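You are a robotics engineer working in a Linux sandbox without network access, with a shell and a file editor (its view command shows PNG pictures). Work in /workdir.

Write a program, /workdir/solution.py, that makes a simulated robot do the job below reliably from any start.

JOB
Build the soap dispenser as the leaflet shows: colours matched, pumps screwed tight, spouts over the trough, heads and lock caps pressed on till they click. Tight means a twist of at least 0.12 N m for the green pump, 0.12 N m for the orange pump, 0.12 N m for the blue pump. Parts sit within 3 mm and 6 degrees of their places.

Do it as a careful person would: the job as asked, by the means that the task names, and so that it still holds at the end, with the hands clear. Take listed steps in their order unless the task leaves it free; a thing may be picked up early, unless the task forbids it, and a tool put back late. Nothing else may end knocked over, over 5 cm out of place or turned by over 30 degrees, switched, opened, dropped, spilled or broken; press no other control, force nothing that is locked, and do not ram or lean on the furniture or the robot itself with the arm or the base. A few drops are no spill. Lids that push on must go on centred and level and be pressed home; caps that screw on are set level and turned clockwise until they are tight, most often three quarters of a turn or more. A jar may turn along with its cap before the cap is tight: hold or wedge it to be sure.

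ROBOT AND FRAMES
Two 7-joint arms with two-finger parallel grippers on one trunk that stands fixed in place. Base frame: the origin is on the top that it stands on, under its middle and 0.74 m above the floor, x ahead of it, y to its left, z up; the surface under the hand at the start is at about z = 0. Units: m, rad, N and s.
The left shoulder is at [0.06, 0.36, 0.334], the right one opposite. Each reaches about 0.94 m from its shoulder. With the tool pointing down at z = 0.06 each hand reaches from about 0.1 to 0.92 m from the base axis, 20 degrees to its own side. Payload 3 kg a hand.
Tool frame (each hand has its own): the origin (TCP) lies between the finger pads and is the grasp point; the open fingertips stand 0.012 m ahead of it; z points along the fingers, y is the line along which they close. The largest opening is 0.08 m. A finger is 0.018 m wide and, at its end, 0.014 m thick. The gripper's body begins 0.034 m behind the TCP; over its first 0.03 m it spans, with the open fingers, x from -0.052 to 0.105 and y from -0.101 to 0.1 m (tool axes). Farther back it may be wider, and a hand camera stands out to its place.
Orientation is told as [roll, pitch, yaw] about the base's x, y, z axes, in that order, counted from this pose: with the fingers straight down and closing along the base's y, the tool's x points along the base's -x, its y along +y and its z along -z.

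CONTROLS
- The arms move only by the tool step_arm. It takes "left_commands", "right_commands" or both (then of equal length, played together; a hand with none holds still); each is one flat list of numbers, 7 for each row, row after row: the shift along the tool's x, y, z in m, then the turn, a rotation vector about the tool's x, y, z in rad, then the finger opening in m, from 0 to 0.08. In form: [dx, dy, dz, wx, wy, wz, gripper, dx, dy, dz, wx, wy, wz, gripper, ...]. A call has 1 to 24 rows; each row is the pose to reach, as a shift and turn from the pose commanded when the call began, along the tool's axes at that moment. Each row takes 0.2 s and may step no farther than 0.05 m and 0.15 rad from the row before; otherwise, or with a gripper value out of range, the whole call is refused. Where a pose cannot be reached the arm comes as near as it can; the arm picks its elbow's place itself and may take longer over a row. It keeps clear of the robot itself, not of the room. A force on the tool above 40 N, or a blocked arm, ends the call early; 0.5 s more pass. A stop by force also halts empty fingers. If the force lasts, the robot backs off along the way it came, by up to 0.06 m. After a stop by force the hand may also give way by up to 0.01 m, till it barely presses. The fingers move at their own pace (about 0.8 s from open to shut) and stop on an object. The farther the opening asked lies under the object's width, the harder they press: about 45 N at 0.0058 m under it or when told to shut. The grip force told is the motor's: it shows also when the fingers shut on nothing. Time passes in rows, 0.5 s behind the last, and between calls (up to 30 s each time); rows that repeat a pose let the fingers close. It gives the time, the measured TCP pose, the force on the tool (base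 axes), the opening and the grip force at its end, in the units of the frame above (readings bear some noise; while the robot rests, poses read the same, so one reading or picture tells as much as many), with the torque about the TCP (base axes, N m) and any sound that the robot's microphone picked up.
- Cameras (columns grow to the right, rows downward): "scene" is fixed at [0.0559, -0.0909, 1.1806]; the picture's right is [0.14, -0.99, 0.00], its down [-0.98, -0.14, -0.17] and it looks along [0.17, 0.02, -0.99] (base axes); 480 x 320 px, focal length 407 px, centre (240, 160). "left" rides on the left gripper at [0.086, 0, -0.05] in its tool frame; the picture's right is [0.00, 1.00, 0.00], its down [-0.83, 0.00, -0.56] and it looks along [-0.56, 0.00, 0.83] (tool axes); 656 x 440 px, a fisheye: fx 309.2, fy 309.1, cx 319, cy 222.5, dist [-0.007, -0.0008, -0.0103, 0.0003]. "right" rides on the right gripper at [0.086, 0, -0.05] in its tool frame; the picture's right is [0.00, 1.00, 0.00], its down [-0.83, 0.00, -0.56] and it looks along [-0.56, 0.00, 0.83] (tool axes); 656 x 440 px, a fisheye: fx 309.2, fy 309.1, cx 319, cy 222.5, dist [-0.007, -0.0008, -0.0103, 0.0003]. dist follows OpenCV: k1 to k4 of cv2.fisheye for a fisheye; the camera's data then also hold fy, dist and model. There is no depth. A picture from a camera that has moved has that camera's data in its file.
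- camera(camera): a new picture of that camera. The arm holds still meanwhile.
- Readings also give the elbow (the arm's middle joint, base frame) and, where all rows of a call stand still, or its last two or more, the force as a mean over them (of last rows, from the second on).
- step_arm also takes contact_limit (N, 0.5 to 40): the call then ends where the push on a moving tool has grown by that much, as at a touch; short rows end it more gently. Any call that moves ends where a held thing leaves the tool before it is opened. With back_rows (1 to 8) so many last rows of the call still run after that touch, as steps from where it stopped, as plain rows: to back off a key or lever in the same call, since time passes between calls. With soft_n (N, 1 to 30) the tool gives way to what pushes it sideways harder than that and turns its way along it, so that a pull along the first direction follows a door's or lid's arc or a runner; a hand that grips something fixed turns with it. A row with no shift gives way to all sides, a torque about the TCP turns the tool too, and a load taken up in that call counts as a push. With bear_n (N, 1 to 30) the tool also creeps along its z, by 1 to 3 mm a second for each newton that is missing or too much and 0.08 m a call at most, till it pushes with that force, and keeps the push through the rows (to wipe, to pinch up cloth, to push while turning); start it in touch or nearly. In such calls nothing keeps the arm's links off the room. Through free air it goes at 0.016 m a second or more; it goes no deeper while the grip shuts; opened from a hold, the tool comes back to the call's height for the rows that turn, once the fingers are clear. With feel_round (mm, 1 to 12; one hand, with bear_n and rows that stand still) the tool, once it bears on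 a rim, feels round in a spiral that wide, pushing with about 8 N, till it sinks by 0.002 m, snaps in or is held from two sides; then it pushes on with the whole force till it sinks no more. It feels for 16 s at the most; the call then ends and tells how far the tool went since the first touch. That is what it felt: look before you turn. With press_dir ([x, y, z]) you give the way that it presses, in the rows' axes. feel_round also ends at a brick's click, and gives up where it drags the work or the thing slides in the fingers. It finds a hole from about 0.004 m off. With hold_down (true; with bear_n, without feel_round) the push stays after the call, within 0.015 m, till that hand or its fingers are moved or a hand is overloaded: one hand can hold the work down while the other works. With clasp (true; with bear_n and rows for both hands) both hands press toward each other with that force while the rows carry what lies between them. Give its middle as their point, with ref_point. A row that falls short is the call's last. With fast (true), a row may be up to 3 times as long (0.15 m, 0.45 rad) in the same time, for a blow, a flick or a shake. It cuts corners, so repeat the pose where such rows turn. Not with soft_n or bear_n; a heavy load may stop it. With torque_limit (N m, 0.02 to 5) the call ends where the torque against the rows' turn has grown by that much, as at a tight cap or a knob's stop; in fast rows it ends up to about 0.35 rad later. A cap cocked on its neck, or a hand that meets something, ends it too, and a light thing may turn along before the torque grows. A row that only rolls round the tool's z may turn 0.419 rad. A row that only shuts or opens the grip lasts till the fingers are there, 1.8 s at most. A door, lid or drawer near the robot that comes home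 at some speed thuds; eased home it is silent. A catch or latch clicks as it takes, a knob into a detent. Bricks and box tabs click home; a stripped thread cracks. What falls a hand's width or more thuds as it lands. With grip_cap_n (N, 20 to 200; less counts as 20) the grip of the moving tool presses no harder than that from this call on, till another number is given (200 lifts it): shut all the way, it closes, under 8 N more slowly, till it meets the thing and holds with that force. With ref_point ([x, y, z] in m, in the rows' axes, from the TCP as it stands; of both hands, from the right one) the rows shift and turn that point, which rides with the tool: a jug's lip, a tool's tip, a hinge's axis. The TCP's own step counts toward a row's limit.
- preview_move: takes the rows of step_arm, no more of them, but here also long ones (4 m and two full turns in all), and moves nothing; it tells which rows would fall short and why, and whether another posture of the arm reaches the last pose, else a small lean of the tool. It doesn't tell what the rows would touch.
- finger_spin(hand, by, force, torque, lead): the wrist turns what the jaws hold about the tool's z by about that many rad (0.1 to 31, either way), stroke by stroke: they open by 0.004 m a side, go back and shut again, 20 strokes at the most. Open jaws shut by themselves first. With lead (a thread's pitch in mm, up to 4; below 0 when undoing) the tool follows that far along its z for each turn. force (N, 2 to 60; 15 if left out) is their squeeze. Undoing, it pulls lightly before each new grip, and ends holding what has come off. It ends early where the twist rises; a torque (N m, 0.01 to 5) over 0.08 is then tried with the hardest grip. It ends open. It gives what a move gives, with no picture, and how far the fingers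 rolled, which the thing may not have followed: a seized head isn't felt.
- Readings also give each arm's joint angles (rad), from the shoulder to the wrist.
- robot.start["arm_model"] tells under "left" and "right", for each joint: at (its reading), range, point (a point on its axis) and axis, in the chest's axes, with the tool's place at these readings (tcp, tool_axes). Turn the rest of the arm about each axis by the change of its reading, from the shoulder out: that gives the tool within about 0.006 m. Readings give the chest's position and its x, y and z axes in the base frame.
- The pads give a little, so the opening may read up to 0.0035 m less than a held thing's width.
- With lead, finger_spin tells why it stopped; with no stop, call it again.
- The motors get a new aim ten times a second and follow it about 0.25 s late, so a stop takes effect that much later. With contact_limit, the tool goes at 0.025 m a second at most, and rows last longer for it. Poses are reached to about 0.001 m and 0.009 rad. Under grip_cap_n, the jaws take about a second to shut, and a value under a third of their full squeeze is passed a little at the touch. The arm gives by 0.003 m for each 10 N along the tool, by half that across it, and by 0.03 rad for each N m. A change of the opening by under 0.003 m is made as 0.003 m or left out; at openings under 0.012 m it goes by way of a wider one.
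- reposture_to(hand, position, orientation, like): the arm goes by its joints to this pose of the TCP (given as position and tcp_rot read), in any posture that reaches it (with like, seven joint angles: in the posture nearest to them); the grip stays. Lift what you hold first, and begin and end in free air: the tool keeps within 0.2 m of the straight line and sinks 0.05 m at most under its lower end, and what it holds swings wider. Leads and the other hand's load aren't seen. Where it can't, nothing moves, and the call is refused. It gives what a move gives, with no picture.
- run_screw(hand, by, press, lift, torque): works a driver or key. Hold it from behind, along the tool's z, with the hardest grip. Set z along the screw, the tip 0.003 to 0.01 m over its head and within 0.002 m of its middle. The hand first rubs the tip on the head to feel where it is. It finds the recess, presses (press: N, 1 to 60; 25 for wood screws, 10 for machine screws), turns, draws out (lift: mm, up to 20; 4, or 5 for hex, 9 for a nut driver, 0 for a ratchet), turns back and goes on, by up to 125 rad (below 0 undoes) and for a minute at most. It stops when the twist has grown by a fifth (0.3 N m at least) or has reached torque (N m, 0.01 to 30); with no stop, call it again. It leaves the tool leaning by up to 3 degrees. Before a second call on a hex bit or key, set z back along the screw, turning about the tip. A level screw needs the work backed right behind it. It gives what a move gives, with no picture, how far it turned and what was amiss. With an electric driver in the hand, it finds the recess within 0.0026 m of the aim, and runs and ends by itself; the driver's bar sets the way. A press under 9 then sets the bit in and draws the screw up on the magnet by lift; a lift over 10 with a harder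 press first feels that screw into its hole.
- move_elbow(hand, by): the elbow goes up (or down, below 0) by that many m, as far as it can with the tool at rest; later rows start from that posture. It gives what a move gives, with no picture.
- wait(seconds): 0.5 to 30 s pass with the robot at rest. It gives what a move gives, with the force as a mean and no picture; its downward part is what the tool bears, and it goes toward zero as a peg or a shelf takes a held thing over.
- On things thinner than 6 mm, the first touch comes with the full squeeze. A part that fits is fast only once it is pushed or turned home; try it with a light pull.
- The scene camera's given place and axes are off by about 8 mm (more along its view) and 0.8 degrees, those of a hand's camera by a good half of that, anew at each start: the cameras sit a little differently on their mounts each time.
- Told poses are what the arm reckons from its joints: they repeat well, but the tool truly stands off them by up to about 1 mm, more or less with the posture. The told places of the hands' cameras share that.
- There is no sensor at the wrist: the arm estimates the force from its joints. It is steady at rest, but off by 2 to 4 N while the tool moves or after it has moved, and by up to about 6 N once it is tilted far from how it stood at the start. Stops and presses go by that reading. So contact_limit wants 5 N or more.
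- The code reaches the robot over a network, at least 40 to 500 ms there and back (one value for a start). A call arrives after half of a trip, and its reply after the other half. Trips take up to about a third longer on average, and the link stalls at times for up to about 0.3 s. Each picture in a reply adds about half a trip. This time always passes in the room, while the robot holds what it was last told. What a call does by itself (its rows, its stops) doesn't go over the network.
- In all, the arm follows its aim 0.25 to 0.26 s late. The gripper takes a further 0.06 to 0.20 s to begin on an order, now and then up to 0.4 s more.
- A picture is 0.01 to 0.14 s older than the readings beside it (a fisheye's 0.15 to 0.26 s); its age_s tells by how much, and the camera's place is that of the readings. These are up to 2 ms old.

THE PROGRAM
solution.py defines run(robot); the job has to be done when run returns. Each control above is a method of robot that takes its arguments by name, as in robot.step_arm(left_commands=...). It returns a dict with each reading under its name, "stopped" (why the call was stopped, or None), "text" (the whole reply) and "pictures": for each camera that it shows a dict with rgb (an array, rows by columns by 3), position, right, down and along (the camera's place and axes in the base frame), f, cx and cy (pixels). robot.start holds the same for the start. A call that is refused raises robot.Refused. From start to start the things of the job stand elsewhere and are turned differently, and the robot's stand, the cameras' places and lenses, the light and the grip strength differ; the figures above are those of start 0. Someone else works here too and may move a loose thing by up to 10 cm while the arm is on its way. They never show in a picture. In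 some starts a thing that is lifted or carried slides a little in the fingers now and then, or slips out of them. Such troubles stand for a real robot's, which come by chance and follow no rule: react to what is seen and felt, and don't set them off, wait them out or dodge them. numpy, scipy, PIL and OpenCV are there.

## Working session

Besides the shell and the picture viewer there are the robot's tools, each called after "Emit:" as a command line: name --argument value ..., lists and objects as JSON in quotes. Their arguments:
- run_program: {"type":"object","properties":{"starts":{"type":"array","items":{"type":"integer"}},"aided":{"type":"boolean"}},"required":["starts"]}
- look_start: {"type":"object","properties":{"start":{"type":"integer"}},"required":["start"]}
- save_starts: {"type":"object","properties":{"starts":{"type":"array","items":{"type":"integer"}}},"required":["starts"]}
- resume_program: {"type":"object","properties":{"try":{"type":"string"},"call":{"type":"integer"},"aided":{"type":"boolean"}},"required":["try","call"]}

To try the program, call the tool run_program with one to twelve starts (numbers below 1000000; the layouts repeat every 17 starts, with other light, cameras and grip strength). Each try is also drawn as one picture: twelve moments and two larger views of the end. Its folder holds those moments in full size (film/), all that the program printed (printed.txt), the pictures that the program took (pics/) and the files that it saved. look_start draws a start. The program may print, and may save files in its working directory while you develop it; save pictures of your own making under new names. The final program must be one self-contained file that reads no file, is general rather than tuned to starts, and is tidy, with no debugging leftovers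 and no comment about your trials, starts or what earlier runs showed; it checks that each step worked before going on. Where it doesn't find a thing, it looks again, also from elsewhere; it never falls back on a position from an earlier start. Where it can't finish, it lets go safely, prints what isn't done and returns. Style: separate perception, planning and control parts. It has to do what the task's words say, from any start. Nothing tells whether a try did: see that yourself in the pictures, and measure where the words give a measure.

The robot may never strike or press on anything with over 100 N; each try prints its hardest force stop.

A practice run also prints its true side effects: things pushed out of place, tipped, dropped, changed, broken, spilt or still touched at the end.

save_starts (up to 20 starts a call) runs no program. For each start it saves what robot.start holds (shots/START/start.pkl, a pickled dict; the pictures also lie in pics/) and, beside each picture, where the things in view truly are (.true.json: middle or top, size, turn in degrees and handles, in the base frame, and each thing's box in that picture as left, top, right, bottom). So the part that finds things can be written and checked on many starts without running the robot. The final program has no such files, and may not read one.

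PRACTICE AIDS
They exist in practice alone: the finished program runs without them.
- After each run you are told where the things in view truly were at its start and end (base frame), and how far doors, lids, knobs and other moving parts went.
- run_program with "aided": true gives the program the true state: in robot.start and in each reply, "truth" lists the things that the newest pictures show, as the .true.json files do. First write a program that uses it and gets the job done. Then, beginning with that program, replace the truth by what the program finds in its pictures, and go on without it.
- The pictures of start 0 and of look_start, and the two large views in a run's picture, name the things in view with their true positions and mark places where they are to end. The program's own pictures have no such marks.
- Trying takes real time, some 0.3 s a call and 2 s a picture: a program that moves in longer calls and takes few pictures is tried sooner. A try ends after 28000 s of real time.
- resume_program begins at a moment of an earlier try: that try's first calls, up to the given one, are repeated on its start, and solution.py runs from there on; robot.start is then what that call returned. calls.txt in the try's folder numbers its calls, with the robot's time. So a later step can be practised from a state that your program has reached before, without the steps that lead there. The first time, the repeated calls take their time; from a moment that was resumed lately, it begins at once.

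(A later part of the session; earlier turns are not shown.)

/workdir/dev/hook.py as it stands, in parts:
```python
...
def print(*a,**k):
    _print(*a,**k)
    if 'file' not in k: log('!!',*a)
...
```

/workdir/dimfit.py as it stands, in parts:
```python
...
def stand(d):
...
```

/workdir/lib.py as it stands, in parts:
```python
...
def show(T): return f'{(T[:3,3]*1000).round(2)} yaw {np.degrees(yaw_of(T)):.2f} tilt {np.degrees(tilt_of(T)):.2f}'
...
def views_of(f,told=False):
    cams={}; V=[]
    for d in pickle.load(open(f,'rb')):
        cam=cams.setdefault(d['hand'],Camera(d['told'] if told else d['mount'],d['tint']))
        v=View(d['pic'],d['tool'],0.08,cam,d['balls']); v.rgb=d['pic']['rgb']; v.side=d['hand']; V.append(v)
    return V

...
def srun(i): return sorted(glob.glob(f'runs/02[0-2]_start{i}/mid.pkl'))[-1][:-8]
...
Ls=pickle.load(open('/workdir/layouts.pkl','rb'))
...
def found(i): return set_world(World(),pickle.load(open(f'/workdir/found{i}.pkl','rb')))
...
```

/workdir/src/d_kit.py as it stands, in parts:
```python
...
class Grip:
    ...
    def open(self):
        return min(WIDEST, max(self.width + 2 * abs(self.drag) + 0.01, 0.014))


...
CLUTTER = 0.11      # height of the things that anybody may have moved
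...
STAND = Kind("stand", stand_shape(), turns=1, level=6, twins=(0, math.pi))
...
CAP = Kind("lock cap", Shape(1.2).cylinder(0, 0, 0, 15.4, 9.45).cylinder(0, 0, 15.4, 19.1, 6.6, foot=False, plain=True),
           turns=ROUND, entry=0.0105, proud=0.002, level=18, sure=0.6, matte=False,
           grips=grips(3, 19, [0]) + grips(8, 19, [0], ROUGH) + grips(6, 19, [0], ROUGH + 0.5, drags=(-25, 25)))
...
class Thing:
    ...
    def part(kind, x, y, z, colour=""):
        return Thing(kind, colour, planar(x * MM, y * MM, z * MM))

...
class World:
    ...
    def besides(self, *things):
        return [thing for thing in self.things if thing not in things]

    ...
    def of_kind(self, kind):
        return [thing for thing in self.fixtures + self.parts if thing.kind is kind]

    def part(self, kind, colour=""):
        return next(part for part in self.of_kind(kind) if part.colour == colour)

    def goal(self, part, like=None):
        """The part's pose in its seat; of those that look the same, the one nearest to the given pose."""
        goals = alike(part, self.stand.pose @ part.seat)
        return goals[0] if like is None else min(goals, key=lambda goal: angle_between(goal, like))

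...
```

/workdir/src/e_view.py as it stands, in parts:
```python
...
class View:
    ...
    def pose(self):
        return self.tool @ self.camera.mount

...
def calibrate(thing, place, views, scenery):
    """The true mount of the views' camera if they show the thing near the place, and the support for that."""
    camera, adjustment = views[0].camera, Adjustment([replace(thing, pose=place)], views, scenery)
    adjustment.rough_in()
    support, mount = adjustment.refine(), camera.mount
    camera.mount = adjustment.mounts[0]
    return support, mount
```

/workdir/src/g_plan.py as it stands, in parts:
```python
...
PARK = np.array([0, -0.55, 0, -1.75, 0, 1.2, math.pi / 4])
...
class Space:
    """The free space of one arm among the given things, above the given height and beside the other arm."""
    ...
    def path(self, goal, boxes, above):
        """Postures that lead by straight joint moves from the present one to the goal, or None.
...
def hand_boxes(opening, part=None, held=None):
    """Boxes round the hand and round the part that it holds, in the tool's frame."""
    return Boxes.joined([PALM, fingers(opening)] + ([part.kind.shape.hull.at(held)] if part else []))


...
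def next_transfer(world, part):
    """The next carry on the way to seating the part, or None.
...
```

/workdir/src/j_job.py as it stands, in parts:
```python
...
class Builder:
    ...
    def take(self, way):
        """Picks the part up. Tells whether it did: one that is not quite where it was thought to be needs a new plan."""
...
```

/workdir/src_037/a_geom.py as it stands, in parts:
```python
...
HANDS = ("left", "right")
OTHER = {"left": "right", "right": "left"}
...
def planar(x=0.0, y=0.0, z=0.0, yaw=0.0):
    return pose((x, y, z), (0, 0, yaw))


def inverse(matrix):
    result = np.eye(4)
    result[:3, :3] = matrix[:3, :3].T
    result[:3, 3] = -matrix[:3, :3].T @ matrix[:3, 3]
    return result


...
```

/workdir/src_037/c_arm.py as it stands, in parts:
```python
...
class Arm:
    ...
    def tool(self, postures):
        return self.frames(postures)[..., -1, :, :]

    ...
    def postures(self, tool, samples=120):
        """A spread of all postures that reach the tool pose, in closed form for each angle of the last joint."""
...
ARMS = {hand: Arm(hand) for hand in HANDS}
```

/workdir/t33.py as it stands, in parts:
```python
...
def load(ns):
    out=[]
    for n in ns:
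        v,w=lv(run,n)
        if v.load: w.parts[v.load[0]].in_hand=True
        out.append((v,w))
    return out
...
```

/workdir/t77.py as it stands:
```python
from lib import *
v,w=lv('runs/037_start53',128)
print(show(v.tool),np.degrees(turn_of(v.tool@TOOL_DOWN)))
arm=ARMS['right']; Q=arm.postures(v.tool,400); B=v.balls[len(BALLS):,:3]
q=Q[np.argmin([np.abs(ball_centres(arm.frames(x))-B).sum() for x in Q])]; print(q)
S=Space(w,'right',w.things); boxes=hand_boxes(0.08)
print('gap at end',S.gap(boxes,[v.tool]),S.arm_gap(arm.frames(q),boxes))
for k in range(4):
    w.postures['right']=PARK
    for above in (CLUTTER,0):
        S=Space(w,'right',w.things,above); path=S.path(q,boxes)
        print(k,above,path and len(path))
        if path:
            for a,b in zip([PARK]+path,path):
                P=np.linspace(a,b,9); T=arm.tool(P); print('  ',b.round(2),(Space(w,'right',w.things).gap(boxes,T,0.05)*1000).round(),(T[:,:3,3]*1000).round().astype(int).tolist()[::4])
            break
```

```bash
cd /workdir && cat lib.py dev/hook.py && cat t83.py
```

```text
import glob,pickle,time,sys,warnings
import numpy as np
for _f in sorted(glob.glob('/workdir/src/*.py')): exec(compile(open(_f).read(),_f,'exec'))
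DEBUG=False
np.set_printoptions(precision=4,suppress=True,linewidth=170)
BASEBALLS=np.array([(0.06,y,z,0.08) for y in(-.36,.36) for z in(0.05,0.14,0.22,0.3)])
def told(p):
    T=np.eye(4); T[:3,:3]=Rotation.from_matrix(np.c_[p['right'],p['down'],p['along']]).as_matrix(); T[:3,3]=p['position']; return T
def oldview(run,n,mount=None,opening=0.08):
    d=pickle.load(open(f'{run}/{n}.pkl','rb')); p=d['pic']; tool=np.eye(4); tool[:3,3],tool[:3,:3]=d['pose']
    M=np.eye(4); M[:3,:3]=np.c_[(0,1,0),(-0.8267,0,-0.5627),(-0.5627,0,0.8267)]; M[:3,:3]=Rotation.from_matrix(M[:3,:3]).as_matrix(); M[:3,3]=(0.086,0,-0.05)
    v=View(p,told(p)@inverse(M),opening,Camera(M,None) if mount is None else mount,BASEBALLS); v.rgb=p['rgb']
    if v.camera.table_tint is None: v.camera.table_tint=mode_tint(v)
    v.x=0; v.name=n; v.truth=d.get('truth'); return v
def show(T): return f'{(T[:3,3]*1000).round(2)} yaw {np.degrees(yaw_of(T)):.2f} tilt {np.degrees(tilt_of(T)):.2f}'
def overlay(items,size=(480,360),cols=4,name='pics/a.png',pad=12,whole=False):
    """items: (view,[(kind,pose)...],scenery,label)"""
    ims=[]
    for v,things,scen,label in items:
        uvs=[v.project(EdgeScan(k,P,v,scen,2).points) for k,P in things]; uv=np.vstack(uvs+[np.zeros((0,2))])
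        if not len(uv) or whole: lo,hi=np.array([0,0.]),np.array([656,440.])
        else: lo,hi=uv.min(0)-pad,uv.max(0)+pad
        sc=min(size[0]/(hi-lo)[0],size[1]/(hi-lo)[1]); c=(lo+hi)/2
        M=np.array([[-sc,0,size[0]/2+sc*c[0]],[0,-sc,size[1]/2+sc*c[1]]])
        im=cv2.warpAffine(v.rgb,M,size,flags=cv2.INTER_CUBIC); im=(255*(im/255.)**0.7).astype(np.uint8)
        for u,col in zip(uvs,itertools.cycle([(255,0,60),(255,255,0),(0,255,255)])):
            for q in u@M[:,:2].T+M[:,2]: cv2.circle(im,(int(q[0]*16),int(q[1]*16)),12,col,-1,cv2.LINE_AA,4)
        cv2.putText(im,label,(3,14),0,0.5,(255,255,0)); ims.append(im)
    cols=min(cols,len(ims))
    while len(ims)%cols: ims.append(ims[0]*0)
    cv2.imwrite(name,np.vstack([np.hstack(ims[i:i+cols]) for i in range(0,len(ims),cols)])[...,::-1])

def mode_tint(v):
    t=v.raw_tint.values[20:-20:3,100:-100:3].reshape(-1,2); c=np.median(t,0)
    for r in(0.1,0.06,0.04,0.03,0.03): c=t[np.linalg.norm(t-c,axis=1)<r].mean(0)
    return c

def views_of(f,told=False):
    cams={}; V=[]
    for d in pickle.load(open(f,'rb')):
        cam=cams.setdefault(d['hand'],Camera(d['told'] if told else d['mount'],d['tint']))
        v=View(d['pic'],d['tool'],0.08,cam,d['balls']); v.rgb=d['pic']['rgb']; v.side=d['hand']; V.append(v)
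    return V

def survey_views(run):
    cams={}; out={}
    for f in ('mid','cal_left','cal_right','high'):
        out[f]=[]
        for d in pickle.load(open(f'{run}/{f}.pkl','rb')):
            cam=cams.setdefault(d['hand'],Camera(d['mount'],d['tint']))
            if f.startswith('cal'): cam.mount=d['mount']
            v=View(d['pic'],d['tool'],0.08,cam,d['balls']); v.rgb=d['pic']['rgb']; v.side=d['hand']; out[f].append(v)
    return out
def srun(i): return sorted(glob.glob(f'runs/02[0-2]_start{i}/mid.pkl'))[-1][:-8]
def set_world(w,d):
    w.table=d['table']; w.room=walls(*w.table[1]); w.postures={h:PARK for h in HANDS}
    for t,(P,on) in zip(w.fixtures+w.parts,d['things']): t.pose=P; t.on=None if on is None else w.fixtures[on]
    for k in d.get('askew',[]): w.parts[k].askew=True
    for k in d.get('in_hand',[]): w.parts[k].in_hand=True
    return w
def mkviews(L):
    cams={}; V=[]
    for d in L:
        v=View(d['pic'],d['tool'],d.get('opening',0.08),cams.setdefault(d['hand'],Camera(d['mount'],d['tint'])),d['balls']); v.rgb=d['pic']['rgb']; v.side=d['hand']; V.append(v)
    return V
def wdict(w): return dict(table=w.table,things=[(t.pose,None if t.on is None else w.fixtures.index(t.on)) for t in w.fixtures+w.parts])
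Ls=pickle.load(open('/workdir/layouts.pkl','rb'))
def err(i,t):
    o=[]
    if t.pose is None: return (999,0)
    for k,c,P in Ls[i%17]:
        if k==t.kind.name and c==t.colour:
            D=inverse(P)@t.pose; o.append((np.linalg.norm(D[:3,3])*1000,0 if t.kind.turns==ROUND else np.degrees(wrap(yaw_of(D),2*math.pi/t.kind.turns))))
    return min(o) if o else (-1,0)
def errs(i,w): return ' '.join(f'{t}!{e[0]:.0f}/{e[1]:.0f}' for t in w.fixtures+w.parts for e in[err(i,t)] if e[0]>2.5 or abs(e[1])>2.5)
def found(i): return set_world(World(),pickle.load(open(f'/workdir/found{i}.pkl','rb')))
BGR={'green':(60,160,60),'orange':(0,130,255),'blue':(220,100,30),'wood':(120,170,200),'grey':(110,110,110)}
def topmap(w,label='',extra=(),sc=480,x=(-0.1,0.85),y=(-0.7,0.85)):
    im=np.full((int((x[1]-x[0])*sc),int((y[1]-y[0])*sc),3),255,np.uint8)
    def px(P): return np.c_[(y[1]-P[:,1])*sc,(x[1]-P[:,0])*sc]
    def draw(B,col,fill=True):
        for c in B.corners():
            h=cv2.convexHull((px(c)*16).astype(np.int32))
            cv2.fillConvexPoly(im,h,col,cv2.LINE_AA,4) if fill else cv2.polylines(im,[h],True,col,1,cv2.LINE_AA,4)
    draw(w.room,(220,220,220)); draw(ROBOT_FITTINGS,(200,200,200))
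    for s in(-1,1): cv2.circle(im,tuple(px(np.array([[0.06,0.36*s]]))[0].astype(int)),int(0.07*sc),(150,150,150),1)
    for t in w.things: draw(t.hull,BGR[t.tint] if t.kind not in(BAR,TROUGH,CAP) else (200,0,200),t.kind is not LEAFLET and t.kind is not STAND)
    for B,col in extra: draw(B,col,False)
    cv2.putText(im,label,(3,16),0,0.6,(0,0,0)); return im
def sheet(ims,cols=2,name='pics/a.png'):
    ims=list(ims)
    while len(ims)%cols: ims.append(ims[0]*0)
    cv2.imwrite(name,np.vstack([np.hstack(ims[i:i+cols]) for i in range(0,len(ims),cols)]))
def orthoview(v,c,half,z,px=500):
    g=np.linspace(half,-half,px); P=np.stack([c[0]+g[:,None]+0*g,c[1]+g[None,:]+0*g[:,None],z+0*g[:,None]+0*g],-1)
    im=cv2.remap(v.rgb,v.project(P).astype(np.float32),None,cv2.INTER_CUBIC); im=(255*(im/255.)**0.8).astype(np.uint8)[...,::-1].copy()
    for a in np.arange(-1,1,0.05):
        for ax in (0,1):
            k=int(round((c[ax]+half-a)/(2*half)*(px-1)))
            if 0<=k<px:
                s=im[k] if ax==0 else im[:,k]; s[::6]=(0,255,255)
                cv2.putText(im,f'{a*1000:.0f}',(0,k) if ax==0 else (k,10),0,0.35,(0,255,255))
    return im
def wire(v,B,im,col=(0,255,255),sc=1):
    for c in B.corners():
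        for i in range(8):
            for b in (1,2,4):
                if not i&b:
                    P=np.linspace(c[i],c[i|b],40); ok=apply(inverse(v.pose),P)[:,2]>0.01; u=v.project(P)[ok]*sc
                    if len(u)>1: cv2.polylines(im,[(u*16).astype(np.int32)],False,col,1,cv2.LINE_AA,4)
    return im
def bright(v,sc=1): return cv2.resize((255*(v.rgb/255.)**0.7).astype(np.uint8)[...,::-1],None,fx=sc,fy=sc,interpolation=cv2.INTER_CUBIC)

def lv(run,n):
    """a logged view and the world at that time"""
    d=pickle.load(open(f'{run}/v{n}.pkl','rb')); w=set_world(World(),d['world'])
    for k in d['world'].get('in_hand',[]): w.parts[k].in_hand=True
    load=d['load'] and w.parts[d['load'][0]].kind.shape.hull.at(d['load'][1])
    v=View(d['pic'],d['tool'],d['opening'],Camera(d['mount'],d['tint']),d['balls'],load); v.rgb=d['pic']['rgb']; v.side=d['hand']; v.load=d['load']; v.n=n
    return v,w
def crop(v,point,half=60,size=400,label='',draw=()):
    c=v.project(np.array([point]))[0]; sc=size/(2*half)
    M=np.array([[-sc,0,size/2+sc*c[0]],[0,-sc,size/2+sc*c[1]]])
    im=cv2.warpAffine(v.rgb,M,(size,size),flags=cv2.INTER_CUBIC); im=(255*(im/255.)**0.7).astype(np.uint8)[...,::-1].copy()
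    for pts,col in draw:
        for q in v.project(pts)@M[:,:2].T+M[:,2]: cv2.circle(im,(int(q[0]*16),int(q[1]*16)),12,col,-1,cv2.LINE_AA,4)
    cv2.putText(im,label,(3,14),0,0.5,(0,255,255)); return im
import pickle,time
np.set_printoptions(precision=3,suppress=True,linewidth=170)
_LOG=open('log.txt','w'); CLK=[0]
def log(*a): print(*a,file=_LOG,flush=True)
_print=print
def print(*a,**k):
    _print(*a,**k)
    if 'file' not in k: log('!!',*a)
def show(T): return '['+' '.join(f'{x:.1f}' for x in T[:3,3]*1000)+'|'+' '.join(f'{x:.1f}' for x in np.degrees(turn_of(T)))+']'
_vi=View.__init__
def _vi2(s,picture,*a): _vi(s,picture,*a); s.pic={k:picture[k] for k in('rgb','f','fy','cx','cy','dist')}; s.opening=a[1]
View.__init__=_vi2
_lk=Hand.look; NV=[0]
def _lk2(s):
    v=_lk(s); v.side=s.name; NV[0]+=1; v.n=NV[0]; w=s.world
    v.load=s.load and (w.parts.index(s.load.part),s.load.held)
    if w.stand.pose is not None: pickle.dump(dict(vdict(v),world=wdict(w)),open(f'v{v.n}.pkl','wb'))
    return v
Hand.look=_lk2
def vdict(v): return dict(pic=v.pic,tool=v.tool,mount=v.camera.mount,tint=v.camera.table_tint,balls=v.balls,hand=v.side,opening=v.opening,load=v.load,n=v.n)
def wdict(w): return dict(table=w.table,things=[(t.pose,None if t.on is None else w.fixtures.index(t.on)) for t in w.fixtures+w.parts],in_hand=[k for k,p in enumerate(w.parts) if p.in_hand],askew=[k for k,p in enumerate(w.parts) if p.askew])
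_loc=locate; NL=[0]; QUIET=[0]
def locate(w,views):
    QUIET[0]=1; before=wdict(w); d=_loc(w,views); NL[0]+=1; QUIET[0]=0
    pickle.dump(dict(views=[vdict(v) for v in views],before=before,after=wdict(w)),open(f'locate{NL[0]}.pkl','wb'))
    moved=[f'{t}{show(t.pose)}' for t,(P,_) in zip(w.fixtures+w.parts,before['things']) if P is not None and t.pose is not None and distance(P,t.pose)>0.006]
    log('locate',NL[0],len(views),'doubt',[str(t) for t in d],'moved',moved); return d
_cal=calibrate
def calibrate(t,g,V,sc):
    QUIET[0]=1; f,M=_cal(t,g,V,sc); QUIET[0]=0
    if f>0.5: log('cal',len(V),round(f,2),show(inverse(V[0].camera.mount)@M))
    return f,M
_ar=Adjustment.refine
def _ar2(s):
    r=_ar(s)
    if len(s.things)>1: log('adjust',round(r,2),*[show(inverse(M)@c.mount) for M,c in zip(s.mounts,s.cameras)])
    return r
Adjustment.refine=_ar2
_fit=fit
def fit(thing,guess,views,play,*a,**k):
    f=_fit(thing,guess,views,play,*a,**k)
    if not QUIET[0] and NL[0]: log(f'     fit v{views[-1].n} {thing} {play[0]*1000:.1f}',show(inverse(guess)@f.pose),f'{f.support:.2f}/{f.count}')
    return f
_rd=Hand._read
def _rd2(s,r):
    CLK[0]=r.get('clock')
    try: _rd(s,r)
    finally:
        if s.stopped or r.get('heard'): log(f'     t={CLK[0]} z={s.pose[2,3]*1000:.1f} F={s.force} Tz={s.torque[2]:.2f} w={s.width}',r.get('heard') or '',s.stopped[:150])
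Hand._read=_rd2
def _trace(cls,name,before,after=None):
    f=getattr(cls,name)
    def g(s,*a,**k):
        if before: log(before(s,*a,**k))
        r=f(s,*a,**k)
        if after: log(after(s,r,*a,**k))
        return r
    setattr(cls,name,g)
_trace(Builder,'take',lambda s,w:f"== t={CLK[0]} cpu={time.process_time():.0f} take {w.part} {w.hand} grip#{w.part.kind.grips.index(w.grip) if w.grip in w.part.kind.grips else -1} {w.grip.cost:.1f}+{w.take.cost:.1f}+{w.leave.cost:.1f} {'' if w.seats else 'RELAY '+show(w.leave.place)}",lambda s,r,w:f'   took {r} w={s.crew.hands[w.hand].width}')
def _rel(s,h): p=h.load.part; return show(inverse(s.world.goal(p,p.pose))@p.pose)
_trace(Builder,'seat',lambda s,h,short:f'   touch {_rel(s,h)} short={short}',lambda s,r,h,short:f'   seated {_rel(s,h)} fast={h.load.part.fast}')
_trace(Builder,'recover',lambda s,afresh:f'== t={CLK[0]} recover {afresh}',lambda s,r,afresh:f'   recovered t={CLK[0]} cpu={time.process_time():.0f}')
_trace(Scout,'seek_stand',None,lambda s,r,h:f'   seek {r} {show(s.world.stand.pose)}{tline(s.world.stand)}')
_trace(Builder,'screw',lambda s,p:f'== t={CLK[0]} screw {p}',lambda s,r,p:f'   screwed t={CLK[0]}')
_trace(Builder,'tap_home',lambda s,p:f'== t={CLK[0]} tap {p}')
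_trace(Hand,'steer',None,lambda s,r,t,P:f'   miss {((apply(s.pose,P)-apply(t,P))[:,:2]*1000).round(1).tolist()}')

# ---- truth logging (aided tries only)
KN={'dispenser stand':STAND,'square bottle':BOTTLE,'name plate':PLATE,'lock bar':BAR,'drip trough':TROUGH,'pump':PUMP,'pump head':HEAD,'lock cap':CAP}
MID={STAND:(0,0,.0535),BOTTLE:(0,0,.051),PLATE:(0,0,.016),BAR:(0,0,.003),TROUGH:(0,0,.0085),PUMP:(0,0,-.0146),HEAD:(0,-.0205,.01),CAP:(0,0,.0097)}
TRUTH=[None]; SEEN={}
def truth_of(th):
    best=None
    for t in TRUTH[0] or []:
        n=t['name']; col=n.split()[0] if n.split()[0] in COLOURS else ''
        if KN.get(n[len(col):].strip()) is th.kind and col==th.colour:
            e=np.array(t['centre'])-apply(th.pose,MID[th.kind])
            if best is None or np.linalg.norm(e)<np.linalg.norm(best[0]): best=(e,t)
    return best
def tline(th):
    b=truth_of(th)
    if not b: return ''
    e,t=b; return f" T{(e@th.pose[:3,:3]*1000).round(1).tolist()} yaw{np.degrees(wrap(np.radians(t['yaw'])-yaw_of(th.pose),2*math.pi/th.kind.turns)) if th.kind.turns!=ROUND else 0:.1f} tilt{t['tilt']}/{np.degrees(tilt_of(th.pose)):.0f}"
class Spy:
    def __init__(s,r): s._r=r
    def __getattr__(s,k): return getattr(s._r,k)
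    def camera(s,**k):
        r=s._r.camera(**k); TRUTH[0]=r.get('truth')
        for t in TRUTH[0] or []:
            old=SEEN.get(t['name']); c=np.array(t['centre']); SEEN[t['name']]=(c,t['yaw'],t['tilt'])
            held=any(p.in_hand and t['name'].startswith(p.colour) and KN.get(t['name'][len(p.colour):].strip()) is p.kind for p in W[0].parts)
            if held: SEEN[t['name']]=None
            elif old and t['name']!='lock cap' and (np.linalg.norm(c-old[0])>0.0035 or abs(t['tilt']-old[2])>4): log(f"   ** v{NV[0]+1} {t['name']} {old[0]} -> {c} yaw {old[1]}->{t['yaw']} tilt {t['tilt']}")
        return r
W=[None]
_bi=Builder.__init__
def _bi2(s,robot): _bi(s,Spy(robot)); W[0]=s.world
Builder.__init__=_bi2
_fih=fit_in_hand
def fit_in_hand(world,part,held,view):
    f=_fih(world,part,held,view); log(f'   hand v{view.n} before{tline(replace(part,pose=view.tool@held))} after{tline(replace(part,pose=view.tool@f.pose))} d={show(inverse(held)@f.pose)}'); return f
_vd=vdict
def vdict(v): return dict(_vd(v),truth=TRUTH[0])
_cf=confirm
def confirm(world,thing,views,shift,**k):
    r=_cf(world,thing,views,shift,**k)
    if shift<=1 and thing.kind in MID: log(f'       {thing} {r}{tline(thing)}')
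    return r
_pl=Hand.play
def _pl2(s,tools,**o):
    t0=s.torque[2]; r=_pl(s,tools,**o)
    if len(tools)==2 and tools[0] is tools[1]: log(f'     test Tz {t0:.2f} -> {s.torque[2]:.2f} lag {angle_between(s.pose,tools[0]):.3f} z={s.pose[2,3]*1000:.1f}')
    if 'torque_limit' in o: log(f'     stroke {r} Tz {t0:.2f} -> {s.torque[2]:.2f} Fz {s.force[2]} z={s.pose[2,3]*1000:.1f} w={s.width}')
    return r
Hand.play=_pl2
_fis=fit_in_seat
def fit_in_seat(world,part,view):
    got=[]; global fit; f0=fit
    def fit(*a,**k): got.append(f0(*a,**k)); return got[-1]
    try: r=_fis(world,part,view)
    finally: fit=f0
    log(f'   inseat v{view[-1].n} {part} {bool(r)} {show(inverse(part.pose)@got[0].pose)} {got[0].support:.2f}/{got[0].count}{tline(part)}'); return r
_ff=find_fallen
def find_fallen(world,survey,part):
    f=_ff(world,survey,part); log(f'   fallen {part} {show(f.pose)} {f.support:.2f}/{f.count} askew={part.askew}{tline(replace(part,pose=f.pose))}'); return f
def _rp(s,**k):
    try: return s._r.reposture_to(**k)
    except s._r.Refused as e:
        log('   REFUSED',k['hand'],'from',W[0].postures[k['hand']].round(3).tolist(),'to',ARMS[k['hand']].from_readings(np.array(k['like'])).round(3).tolist(),'other',W[0].postures[OTHER[k['hand']]].round(2).tolist(),e); raise
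Spy.reposture_to=_rp
# recalibration + locate on logged surveys: run[:n,n..]
from lib import *
import lib
def loc(w,V):
    got={}; fa,st=lib.find_again,lib.stays
    def spy(f0):
        def spy(world,survey,thing):
            f=f0(world,survey,thing); got[thing]=f; return f
        return spy
    lib.find_again=spy(fa); lib.stays=spy(st); t0=time.time(); doubt=locate(w,V); lib.find_again=fa; lib.stays=st
    return doubt,f'{len(V)} {time.time()-t0:.0f}s '+' '.join(f"{t.kind.name.split()[-1][:4]}{'?'*(t in doubt)}{f.support*100 if f else -1:.0f}" for t,f in got.items())
for run in sys.argv[1:]:
    run,_,ns=run.partition(':'); i=int(run.split('start')[1])
    d=pickle.load(open(f'runs/{run}/locate1.pkl','rb')); w=set_world(World(),d['after']); V=mkviews(d['views'])
    e0=np.median([err(i,t)[0] for t in w.parts]); t0=time.time()
    marks=[t for t in w.things if t.kind not in (LEAFLET,CRADLE,PLATE,CAP)]
    A=Adjustment(marks,V,w.besides(*marks)); r=A.refine(); t1=time.time()-t0
    doubt,s=loc(w,V)
    print(run,f'{t1:.0f}s {r:.2f} err {e0:.1f}->{np.median([err(i,t)[0] for t in w.parts]):.1f}',s,'|',errs(i,w),flush=True)
    M={v.side:v.camera.mount for v in V}
    for n in filter(None,ns.split(',')):
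        d=pickle.load(open(f'runs/{run}/locate{n}.pkl','rb')); w=set_world(World(),d['before']); V=mkviews([dict(v,mount=M[v['hand']]) for v in d['views']])
        doubt,s=loc(w,V); print('   ',n,s,'moved',[f'{t} {distance(t.pose,P)*1000:.0f} tilt{np.degrees(tilt_of(t.pose)):.0f}' for t,(P,_) in zip(w.fixtures+w.parts,d['before']['things']) if distance(t.pose,P)>0.006],flush=True)
```

```bash
cd /workdir && cat src/f_find.py
```

```text
# ======================================================================================
# Perception: finding things on the table
# ======================================================================================

LIKELY = 0.38   # support from which a thing counts as being where it was thought to be


def table_tint(views):
    """The commonest tint that the views show on the table in front of the robot."""
    points = np.stack(np.meshgrid(np.arange(0.1, 0.6, 0.004), np.arange(-0.45, 0.45, 0.004), [0.0]), -1).reshape(-1, 3)
    tints = np.vstack([view.raw_tint.at(pixels)[view.clear.at(pixels) > 0.99]
                       for view in views for pixels in [view.project(points)]])
    tint = np.median(tints, 0)
    for radius in (0.1, 0.06, 0.04, 0.03, 0.03):
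        tint = tints[np.linalg.norm(tints - tint, axis=1) < radius].mean(0)
    return tint


def top_heights(kind, place, cells):
    """Height of a thing's top over each of the table's points; minus infinity beside the thing."""
    eye, local = np.r_[place[:2, 3], 50], inverse(place)
    rays = unit(np.c_[cells.reshape(-1, 2), np.zeros(cells.size // 2)] - eye)
    depths = kind.shape.cast(apply(local, eye), rays @ local[:3, :3].T)[0]
    return (eye[2] + depths * rays[:, 2]).reshape(cells.shape[:-1])


class Survey:
    """What several views show of a part of the table, laid on level planes and seen from above."""

    CELL = 2.5 * MM
    LAYER = 3 * MM

    def __init__(self, views, low=(-0.15, -0.95), high=(0.85, 1.05)):
        self.views = views
        self.classes = [view.classes() for view in views]
        self.cells = np.stack(np.meshgrid(*(np.arange(a, b, self.CELL) for a, b in zip(low, high)), indexing="ij"), -1)
        self.layers = {}
        self.known = []
        self.seated = []

    def erase(self, boxes, tints):
        """Takes out of the views what is explained by boxes with these tints."""
        corners = boxes.grown(2 * MM).corners()
        for view, classes in zip(self.views, self.classes):
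            mask = np.zeros(classes.shape[:2], np.uint8)
            for box in corners:
                if view.within(view.project(box), -60).any():
                    seams = view.project(np.linspace(box[:, None], box, 3).reshape(-1, 3))
                    cv2.fillConvexPoly(mask, cv2.convexHull(seams.round().astype(np.int32)), 1)
            mask = cv2.dilate(mask, np.ones((3, 3))) > 0
            erased = classes[mask] * np.isin(CLASSES, tints)
            classes[mask] -= erased
            classes[mask, -1] += erased.sum(1, dtype=np.uint8)
        self.layers.clear()

    def window(self, point, reach):
        """The part of the survey that lies round a point."""
        window = copy.copy(self)
        steps = np.arange(-reach, reach, self.CELL)
        window.cells, window.layers = point[:2] + np.stack(np.meshgrid(steps, steps, indexing="ij"), -1), {}
        return window

    def know(self, things):
        for thing in things:
            self.erase(thing.hull, [thing.tint, "grey", "glare"] + ["wood"] * (thing.tint == "orange"))
            self.known.append(thing)

    def layer(self, height):
        """For each tint, the share of the views that show it at each point of the plane. Near views count more."""
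        height = round(height / self.LAYER) * self.LAYER
        if height not in self.layers:
            points = np.dstack([self.cells, np.full(self.cells.shape[:2], height)]).astype(np.float32)
            shown = 0
            for view, classes in zip(self.views, self.classes):
                rays = apply(inverse(view.pose).astype(np.float32), points)
                pixels, weight = view.pixels(rays).astype(np.float32), np.sum(rays ** 2, -1, keepdims=True) ** -1.5
                shown += weight / 255 * cv2.remap(classes, pixels, None, cv2.INTER_LINEAR)
            self.layers[height] = dict(zip(CLASSES, np.moveaxis(shown / (shown[..., :-1].sum(-1, keepdims=True) + 0.3), -1, 0)))
        return self.layers[height]

    def table(self):
        """Where the table ends: its least and its greatest x and y."""
        shown = self.layer(0)["table"] > 0.6
        xs, ys = self.cells[:, 0, 0], self.cells[0, :, 1]
        ends = []
        for places, shares, low in ((xs, shown[:, abs(ys) < 0.5].mean(1), 0), (ys, shown[(xs > 0.1) & (xs < 0.7)].mean(0), -0.4)):
            bare = places[shares < 0.08]
            ends.append((bare[bare < low].max(initial=places[0]), bare[bare > 0.45].min(initial=places[-1])))
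        return np.transpose(ends)

    def matches(self, thing, rest, count=2, yaws=None):
        """The poses at which the footprint of the thing, resting so, best matches its tint; each with its score."""
        kind = thing.kind
        low, high = kind.shape.outline.at(rest).bounds()
        reach = math.hypot(*np.maximum(-low[0], high[0])[:2])
        half = math.ceil(reach / self.CELL) + 6
        steps = self.CELL * np.arange(-3 * half, 3 * half + 1) / 3
        tops = top_heights(kind, rest, np.stack(np.meshgrid(steps, steps, indexing="ij"), -1))
        level = apply(rest, (0, 0, kind.level * MM))[2]
        inside = (tops > -MM) & (tops < level + 65 * MM)
        away = ndimage.distance_transform_edt(~inside) * self.CELL / 3
        around = (away > 2 * MM) & (away < 11 * MM) & np.isinf(tops)
        template = cv2.blur(9 * (inside / inside.sum() - around / around.sum()), (3, 3))

        layer = self.layer(level)
        evidence = np.maximum(layer[thing.tint] + 0.7 * layer["glare"] - layer["table"], 0)
        if yaws is None:
            period = 2 * math.pi / (1 if tilt_of(rest) else kind.turns)
            yaws = [0] if kind.turns == ROUND else np.arange(0, period, max(3 * MM / reach, 0.03))
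        best, best_yaw = np.full(evidence.shape, -1.0, np.float32), np.zeros(evidence.shape)
        for yaw in yaws:
            turn = cv2.getRotationMatrix2D((3 * half, 3 * half), math.degrees(yaw), 1)
            scores = cv2.filter2D(evidence, -1, cv2.warpAffine(template, turn, template.shape)[::3, ::3],
                                  borderType=cv2.BORDER_CONSTANT)
            best_yaw[scores > best] = yaw
            best = np.maximum(best, scores)
        peaks = np.argwhere((best == ndimage.maximum_filter(best, 9)) & (best > 0.08))
        peaks = sorted(map(tuple, peaks), key=lambda peak: -best[peak])[:count]
        return [(float(best[peak]), planar(*self.cells[peak], 0, best_yaw[peak]) @ rest) for peak in peaks]

    def shows(self, thing, place):
        """The share of the thing's tint along its middle line, were it at the place."""
        low, high = thing.kind.shape.outline.bounds()
        points = apply(place, np.linspace((0.8 * low[0, 0], 0, 0), (0.8 * high[0, 0], 0, 0), 12))
        layer = self.layer(place[2, 3] + thing.kind.level * MM)[thing.tint]
        return ndimage.map_coordinates(layer, ((points[:, :2] - self.cells[0, 0]) / self.CELL).T, order=1).mean()

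    def nearest(self, place, count=4):
        """The views that show a place best."""
        point = apply(place, [(0, 0, 0.01)])
        views = [view for view in self.views if view.within(view.project(point))[0] and not view.hidden(point, self.known)[0]]
        return sorted(views, key=lambda view: distance(view.pose, place))[:count] or self.views[:1]

    def fit(self, thing, place, shift=3):
        return fit_resting(thing, place, self.nearest(place), shift, self.known, self.seated if thing.kind is STAND else ())

    def find(self, thing):
        """The likeliest fit of the thing anywhere in the survey, or None."""
        matches = [match for rest in thing.kind.rests for match in self.matches(thing, rest, 5)]
        belief, best = 0.0, None
        for score, place in sorted(matches, key=lambda match: -match[0]):
            for twin in thing.kind.twins if 0.5 * math.sqrt(score) > belief else ():
                found = self.fit(thing, upright(place) @ planar(yaw=twin) @ inverse(upright(place)) @ place)
                if math.sqrt(score) * found.weight ** 2 > belief:
                    belief, best = math.sqrt(score) * found.weight ** 2, found
        return best

    def tumbled(self, thing):
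        """The pose, turned any way, with the most of the thing's tint in it and the least beside it. Bred from random poses."""
        layers = [self.layer(height) for height in np.arange(0, CLUTTER + 0.03, self.LAYER)]
        volume = np.dstack([(layer[thing.tint] - layer["table"]) / (1 + layer["known"]) for layer in layers])
        origin, voxel = np.r_[self.cells[0, 0], 0], np.array([self.CELL, self.CELL, self.LAYER])
        middle = thing.kind.shape.outline.poses[0]
        edges = apply(inverse(middle), RANDOM.permutation(thing.kind.shape.points)[:70])
        outward = np.sign(edges) * (np.abs(edges) > thing.kind.shape.outline.halves - 3 * MM)
        body = np.vstack([edges - 1.5 * MM * outward, edges + 6 * MM * outward])
        weights = np.r_[np.ones(len(edges)), -0.6 * outward.any(1)] / len(edges)
        odds = np.maximum(volume, 0.001).ravel().astype(float) ** 4
        centres = origin + voxel * np.transpose(np.unravel_index(RANDOM.choice(len(odds), 12000, p=odds / odds.sum()), volume.shape))
        turns = (Rotation.from_rotvec(RANDOM.uniform(-math.pi, math.pi, (12000, 1)) * (0, 0, 1))
                 * Rotation.from_rotvec(RANDOM.normal(size=(12000, 3)) * RANDOM.uniform(0, 1, (12000, 1)) * (1.6, 0.6, 0)))
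        for step in MM * np.array([8, 6, 5, 4, 3, 2, 1.5, 1, 0.7, 0]):
            points = centres[:, None] + body @ turns.as_matrix().swapaxes(1, 2)
            fill = ndimage.map_coordinates(volume, ((points - origin) / voxel).T, order=1, mode="nearest").T @ weights
            lowest = points[:, :len(edges), 2].min(1)
            parents = np.repeat(np.argsort(np.maximum(-50 * lowest, np.minimum(5 * lowest, 0.1)) - fill)[:150], 30)
            steps = step * RANDOM.normal(size=(len(parents), 6)) * RANDOM.uniform(0, 1, (len(parents), 1))
            centres = centres[parents] + steps[:, :3]
            turns = turns[parents] * Rotation.from_rotvec(steps[:, 3:] / levers(thing))
        return pose(centres[0], turns[0].as_rotvec()) @ inverse(middle)


def upright(place):
    return planar(*place[:3, 3], yaw_of(place))


def levers(thing):
    """How far the thing reaches out from each of its three axes."""
    halves = thing.kind.shape.outline.halves[0]
    return np.maximum(np.roll(halves, 1), np.roll(halves, 2))


def turned_over(thing, place, turn):
    """The pose turned about the thing's middle."""
    middle = thing.kind.shape.outline.poses[0]
    return place @ middle @ pose(turn=turn) @ inverse(middle)


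def lettering(place, views, scenery):
    """How much whiter a plate at the place is where its lettering belongs than where it would be upside down."""
    total = 0.0
    for view in views:
        face = math.copysign(2 * MM, apply(inverse(place), view.pose[:3, 3])[1])
        rows = [apply(place, np.linspace((-0.016, face, z), (0.016, face, z), 24)) for z in (0.0107, 0.0217)]
        tints = [view.raw_tint.at(view.project(row)) - view.camera.table_tint - TINTS["grey"] for row in rows]
        shown = ~view.hidden(rows[0], scenery) & ~view.hidden(rows[1], scenery)
        total += np.sum((np.linalg.norm(tints[0], axis=1) - np.linalg.norm(tints[1], axis=1))[shown])
    return total


def right_way_up(thing, place, views, scenery):
    """The pose itself, or for a fallen plate its twin if the lettering says so."""
    if thing.kind is PLATE and tilt_of(place) > 0.2 and lettering(place, views, scenery) < 0:
        return turned_over(thing, place, (0, math.pi, 0))
    return place


def fit_resting(thing, place, views, shift, scenery, riders=()):
    """Fit of a thing that may be off by that many millimetres. Its height and tilt are known, unless it lies askew."""
    turns = np.degrees(shift * MM / levers(thing)) + 0.2
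    if thing.askew:
        return fit(thing, place, views, spread(shift, shift, shift, *turns), scenery, place @ thing.kind.shape.outline.poses[0])
    yaw = 0 if thing.kind.turns == ROUND else turns.min()
    found = fit(thing, place, views, spread(shift, shift, 0.5, 0, 0, yaw), scenery, upright(place), riders)
    return replace(found, pose=raised(found.pose, place[2, 3] - found.pose[2, 3]))


def survey_of(world, views):
    """A survey of the table without the robot and the leaflet."""
    survey = Survey(views, world.table[0] + 0.025, world.table[1] - 0.025)
    survey.erase(ROBOT_FEET, ["grey", "glare"])
    survey.seated = world.seated
    if world.leaflet.pose is not None:
        survey.erase(world.leaflet.hull.grown(np.array([15, 8, 3]) * MM), CLASSES[1:])
        survey.known.append(world.leaflet)
    return survey


def fit_leaflet(world, place, views):
    for shift in (10, 4):
        place = fit(world.leaflet, place, views, spread(shift, shift, 0.5, 0.3, 0.2, shift / 6), [], upright(place)).pose
    return place


def find_leaflet(world, views):
    """The leaflet leans at the back of the table and faces the robot."""
    matches = survey_of(world, views).matches(world.leaflet, LEAFLET.rests[0], 1, np.radians(np.arange(-160, -20, 2)))
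    return fit_leaflet(world, matches[0][1], views) if matches else None


def find_fallen(world, survey, part):
    """Where a part lies that has fallen: anywhere in one of its usual ways, or askew near the place where it fell."""
    tumbled = survey.window(part.pose[:3, 3], 0.12 + levers(part).max()).tumbled(part)
    plain = survey.find(replace(part, askew=False))
    guesses = [turned_over(part, tumbled, (quarter * math.pi / 2, 0, 0)) for quarter in range(4)]
    guesses += [part.pose, world.goal(part)] + ([plain.pose] if plain else [])
    found = max((survey.fit(part, guess, shift) for guess in guesses for shift in (2, 5)), key=lambda fitted: fitted.weight)
    for shift in (4, 3, 2, 1):
        found = max(found, survey.fit(part, found.pose, shift), key=lambda fitted: fitted.weight)
    if part.kind in (BAR, PLATE) and found.pose[2, 2] < -0.3:
        found.pose = turned_over(part, found.pose, (math.pi, 0, 0))
    on_its_head = part.kind in (BOTTLE, CAP) and found.pose[2, 2] < -0.3
    if plain and plain.weight > found.weight - (0.2 if on_its_head else 0.07):
        found, part.askew = plain, False
    return found


def stays(world, survey, thing):
    """The fit of a thing at its last known place, or for a plate in a slot of the holder; None if it has no such place."""
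    if thing.kind is PLATE and world.holder.pose is not None and not thing.askew:
        slot = max((world.holder.pose @ slot for slot in HOLDER_SLOTS), key=lambda slot: survey.shows(thing, slot))
        if survey.shows(thing, slot) > 0.3:
            return Fit(slot, 1.0, 0)
    if thing.pose is None:
        return None
    riders = world.seated if thing is world.stand else []
    return fit_resting(thing, thing.pose, survey.nearest(thing.pose), 3, world.besides(thing, *riders), riders)


def find_again(world, survey, thing):
    """Where a thing is now: at its last known place, unless the views leave doubt and another place fits much better."""
    if thing.askew:
        return find_fallen(world, survey, thing)
    if thing.kind is HOLDER and thing.pose is None:
        def plates_in(strip):
            return sum(survey.shows(plate, strip @ slot) for plate in world.of_kind(PLATE) for slot in HOLDER_SLOTS)

        strips = [place for _, place in survey.matches(thing, np.eye(4))]
        return survey.fit(thing, max(strips, key=plates_in)) if strips else None
    here = stays(world, survey, thing)
    if here and here.support > thing.kind.sure + 0.1:
        return here
    elsewhere = survey.find(thing)
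    return elsewhere if elsewhere and (not here or elsewhere.support > here.support + 0.08) else here


def sits(world, part, place):
    """Whether a part at the place is in its seat, if not yet pressed or screwed home."""
    goal = raised(world.goal(part, place), part.kind.proud / 2)
    corners = part.kind.shape.outline.corners()[0]
    off = apply(place, corners) - apply(goal, corners)
    return math.hypot(*off.mean(0)[:2]) < 3 * MM and np.abs(off[:, 2]).max() < part.kind.proud / 2 + 2.8 * MM


def carrier_of(world, part):
    """The fixture on which a part rests, if any."""
    if world.stand.pose is not None and sits(world, part, part.pose):
        return world.stand
    carrier = {PLATE: world.holder, PUMP: world.rack, HEAD: world.board, BAR: world.cradle}.get(part.kind)
    if carrier and carrier.pose is not None and part.pose[2, 3] > 4 * MM:
        return carrier if carrier.kind.shape.outline.at(carrier.pose).gaps_to_points(part.pose[None, :3, 3]).min() < 5 * MM else None
    return None


def locate(world, views):
    """Finds all that is not seated: first what has stayed in place, then the rest, big things first.

    Returns the things about which the views leave doubt.
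    """
    if world.leaflet.pose is not None:
        world.leaflet.pose = fit_leaflet(world, world.leaflet.pose, views)
    survey, doubtful = survey_of(world, views), []

    def accept(thing, found):
        world.move(thing, right_way_up(thing, found.pose, survey.nearest(found.pose), survey.known))
        survey.know([thing] + survey.seated * (thing is world.stand))

    things = [thing for kind in (STAND, BAR, BOTTLE, PUMP, TROUGH, RACK, HOLDER, BOARD, PLATE, HEAD, CAP)
              for thing in world.of_kind(kind) if not thing.seated and not thing.in_hand]
    for thing in things:
        found = None if thing.pose is None or thing.askew else stays(world, survey, thing)
        if found and found.support > thing.kind.sure + 0.1:
            accept(thing, found)
    for thing in sorted((thing for thing in things if thing not in survey.known), key=lambda thing: thing.askew):
        found = find_again(world, survey, thing)
        if found is None or found.support < thing.kind.sure:
            doubtful.append(thing)
        if found:
            accept(thing, found)
    bar = world.part(BAR)
    if bar.loose and not bar.askew and bar.pose[2, 3] > 6 * MM:
        world.cradle.pose = planar(*bar.pose[:2, 3], 0, yaw_of(bar.pose))
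    for part in world.parts:
        if part.loose:
            part.on = None if part in doubtful else carrier_of(world, part)
            if part.seated:
                part.pose, part.askew = world.goal(part, part.pose), False
    return doubtful


def relocate_stand(world, views):
    """Finds the stand near its last known place. Tells whether the views leave no doubt."""
    survey = survey_of(world, views).window(world.stand.pose[:3, 3], 0.28)
    survey.know(world.besides(world.stand, world.leaflet, *world.seated))
    found = find_again(world, survey, world.stand)
    if found.support > STAND.sure + 0.1:
        world.move(world.stand, found.pose)
    return found.support > STAND.sure + 0.1


# ======================================================================================
# Perception: close looks while at work
# ======================================================================================

def confirm(world, thing, views, shift, or_hide=False):
    """Corrects the pose of a thing that may be off by some millimetres. Tells whether the views show it there."""
    riders = world.seated if thing is world.stand else []
    found = fit_resting(thing, thing.pose, views, shift, world.besides(thing, *riders), riders)
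    there = found.support > min(LIKELY, thing.kind.sure - 0.05) and distance(found.pose, thing.pose) < 10 * MM
    if there:
        world.move(thing, found.pose)
    return there or or_hide and found.count < 60


def sighted(world, thing, views):
    """Like confirm, for a thing that was last seen from afar."""
    return confirm(world, thing, views, 3) and confirm(world, thing, views, 1)


def fit_head(head, views, scenery):
    """A head rests level or nods on its spout. Gives its pose and whether it nods."""
    def fitted(rest, askew):
        place = planar(*head.pose[:2, 3], 0, yaw_of(head.pose)) @ rest
        for some, shift in ((views[:1], 3), (views[:1], 1), (views, 1)):
            found = fit_resting(replace(head, askew=askew), place, some, shift, scenery)
            place = found.pose
        return found

    level = max((fitted(rest, False) for rest in HEAD.rests if rest is not NODDING), key=lambda found: found.support)
    nodding = fitted(NODDING, True)
    return (nodding.pose, True) if nodding.support > level.support + 0.1 else (level.pose, False)


def examine(world, part, views):
    """Settles how a part lies that is about to be taken. Tells whether it is still there in the last of the views."""
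    scenery = world.besides(part)
    if fit_resting(part, part.pose, views[-1:], 1, scenery).support < LIKELY / 2:
        return False
    if part.kind is HEAD and tilt_of(part.pose) < 0.6:
        part.pose, part.askew = fit_head(part, views, scenery)
    part.pose = right_way_up(part, part.pose, views, scenery)
    return confirm(world, part, views, 1)


def fit_in_hand(world, part, held, view):
    """The part's pose in the tool's frame: about where it was, unless the view clearly shows that it has slid."""
    pivot = upright(view.tool @ planar(yaw=math.pi / 2)) @ planar(yaw=math.pi / 2)
    place, give, blur = view.tool @ held, spread(*part.kind.give), spread(0.5, 0.4, 0.4, 0.4, 0.6, 0.6)
    steady, slid = (fit(part, place, [view], play, world.things, pivot) for play in (blur, np.maximum(blur, give)))
    scan = EdgeScan(part, steady.pose, view, world.things, 2)
    moves = np.sum(scan.pull * (apply(slid.pose @ inverse(steady.pose), scan.points) - scan.points), 1)
    found = slid if slid.support > steady.support + 0.11 and np.sum(np.abs(moves) > 3) > 2 else steady
    move = inverse(pivot) @ found.pose @ inverse(place) @ pivot
    move = pose(*np.split(np.r_[move[:3, 3], turn_of(move)] * (give > 0), 2))
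    return replace(found, pose=inverse(view.tool) @ pivot @ move @ inverse(pivot) @ place)


def fit_in_seat(world, part, views):
    """The fit of a part that should be in its seat, or None if the views do not show it there."""
    tilts = np.degrees(1.5 * MM / levers(part))
    found = fit(part, raised(part.pose, part.kind.proud / 2), views, spread(0.7, 0.7, 2.5, *tilts[:2], 0.3), world.besides(part))
    return found if found.support > min(LIKELY, part.kind.sure - 0.05) and sits(world, part, found.pose) else None
```

```bash
cd /workdir && cat > t85.py <<'EOF'
from lib import *
for i in (0,3,7):
    r=srun(i); w=found(i)
    for side in ('left','right'):
        D=pickle.load(open(f'{r}/cal_{side}.pkl','rb')); V=views_of(f'{r}/cal_{side}.pkl',told=True); t=time.time()
        out=[calibrate(w.stand,w.stand.pose@planar(0.004,-0.003,0,tw+0.02),V,[w.leaflet]) for tw in STAND.twins]
        s,M=max(out,key=lambda o:o[0])
        print(i,side,[round(o[0],2) for o in out],show(inverse(D[0]['mount'])@M),'told',show(inverse(D[0]['told'])@M),round(time.time()-t),flush=True)
EOF
timeout 500 python t85.py > /tmp/a.txt 2>&1 &
cd /workdir; sed -i 's/S=Space(w,.right.,w.things,above); path=S.path(q,boxes)/path=S.path(q,boxes,above)/' t77.py; timeout 300 python t77.py | cut -c1-200; wait; cat /tmp/a.txt
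```

```text
[ 242.4 -397.4   80. ] yaw 170.20 tilt 167.39 [ 0.9639 12.584  -9.7454]
[-0.8572  0.3122  0.7914 -2.7198  2.6839  3.6064 -1.8144]
gap at end [0.025] 0.011037379125982598
0 0.11 None
0 0 None
1 0.11 None
1 0 None
2 0.11 None
2 0 None
3 0.11 None
3 0 None
0 left [np.float64(0.82), np.float64(0.37)] [-0.08  0.   -0.07] yaw -0.01 tilt 0.01 told [  4.83  -0.93 -12.25] yaw -0.13 tilt 0.42 5
0 right [np.float64(0.79), np.float64(0.35)] [-0.01  0.04 -0.07] yaw -0.04 tilt 0.01 told [ 1.21 -0.07  0.78] yaw 0.43 tilt 0.64 4
3 left [np.float64(0.8), np.float64(0.33)] [-0.28  0.16 -0.36] yaw -0.15 tilt 0.06 told [ 1.96  3.15 -2.71] yaw 0.03 tilt 0.22 4
3 right [np.float64(0.83), np.float64(0.35)] [ 0.01  0.01 -0.2 ] yaw 0.05 tilt 0.01 told [ 1.49 -0.63  2.01] yaw -0.09 tilt 0.27 4
7 left [np.float64(0.75), np.float64(0.29)] [ 0.04  0.09 -0.12] yaw -0.03 tilt 0.01 told [-3.85  2.63 -4.08] yaw -0.04 tilt 0.26 5
7 right [np.float64(0.87), np.float64(0.32)] [-0.03  0.04 -0.07] yaw -0.02 tilt 0.01 told [-2.25 -5.16 -6.73] yaw 0.14 tilt 0.62 5
```

```bash
cd /workdir && cat > t86.py <<'EOF'
# routes for a whole layout
from lib import *
for i in map(int,sys.argv[1:]):
    w=found(i); out=[]; t=time.time(); w.postures={h:PARK for h in HANDS}
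    if i in (6,13):
        for c,P in zip(w.of_kind(CAP),[P for k,c,P in Ls[i] if k=='lock cap']): c.pose=P
    def route(h,q,boxes,things):
        t0=time.time(); S=Space(w,h,things); p=S.path(q,boxes,CLUTTER); k=''
        if not p: p=S.path(q,boxes,0); k='low'
        gap=min(S.gap(boxes,ARMS[h].tool(np.linspace(a,b,12)),0.05).min() for a,b in zip([w.postures[h]]+p,p)) if p else 0
        w.postures[h]=q
        return f"{k}{len(p) if p else 'NONE'}"+(f'({time.time()-t0:.0f}s)' if time.time()-t0>3 else '')+(f'g{gap*1000:.0f}' if gap<0.01 else '')
    for p in w.parts:
        for k in range(4):
            T=next_transfer(w,p)
            if not T: out.append('NOPLAN'); break
            o=OTHER[T.hand]; s=''
            if np.abs(w.postures[o]-PARK).max()>0.05: s+=route(o,PARK,hand_boxes(0.08),w.things)+','
            s+=route(T.hand,T.take.posture,hand_boxes(0.08),w.things)+','
            s+=route(T.hand,T.leave.posture,hand_boxes(T.grip.width,T.part,inverse(T.grip.tool)),w.besides(T.part))
            out.append(s)
            T.part.pose=T.leave.place; T.part.on=None
            if T.seats: break
        p.pose=w.goal(p); p.on=w.stand
    print(i,' '.join(out),round(time.time()-t),flush=True)
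EOF
(timeout 560 python t86.py 2 4 7 9 13 > /tmp/a.txt 2>&1 &  timeout 560 python t86.py 3 6 11 16 12 > /tmp/b.txt 2>&1; wait); cat /tmp/a.txt /tmp/b.txt
```

```text
2 1,2 1,1,1 2,1 1,lowNONE(9s)g0,low3(5s) 1,1,1 1,1 1,1 1,1,1 2,2 1,2,2 1,1,1 1,1,1 1,1,1 1,1 1,lowNONE(14s)g0,lowNONE(5s)g0 1,1 1,2,2 1,1 91
4 1,1 1,1 1,2 2,2 1,1,1 1,1 1,1 1,2 1,2 3,3 2,2 1,1,2 1,1 1,1 1,1,1 1,1,2 1,1 37
7 1,3 1,1,2 1,2 1,1 1,1,2 1,1,1 1,1 1,2 1,1 1,1,2 1,1 1,2 1,1,2 1,1 1,1 1,1,1 low2(5s),2 1,1,1 61
9 1,2 1,2,2 1,2 1,2 1,2 2,2 2,1 1,1,2 1,1,1 1,1,2 1,1,1 1,1 1,1,1 1,1 1,1 1,1,1 1,1,1 2,2 65
13 1,3 1,2,3 2,2 2,4(3s) 3,1 2,low3(7s) 3,3 2,3 2,3 2,2 1,1,2 1,2 2,1 1,1 1,1 1,1,1 1,2 3,2 2,1 1,1,1 113
3 2(4s),2 2,1 2,1,1 1,2 2,1 2,1 1,1 1,1 1,1 1,1 1,1 1,1,1 1,1,1 1,1,1 1,1 1,1 1,1 1,2 1,low1(4s),low2 113
6 1,2 2,2 3,2(4s) 2,1 2,2 2,1 1,1 1,1 1,1,2 1,1,1 1,1 1,1,1 1,1 1,1 1,1 2,2 1,1 68
11 1,2 2,2 1,2(3s),4 1,2,3 1,1,1 1,1,1 1,1 1,1,2 2,2 1,1 1,1 1,1,2 1,1 1,1 1,1,1 1,1 2,2 64
16 1,2 1,1,2 2,2 2,3(4s) 3,2 2,1 1,1 1,1 1,1,2 1,2 2,2 1,1 1,1 1,1 1,1 2,1 2,2 154
12 1,2 2,2 1,1,2 2,low3(6s) low2,1,2 1,2 1,1 1,2 2,2 1,2,3 1,1 1,1 1,1 1,1 1,1,2 1,1,1 1,1 145
```

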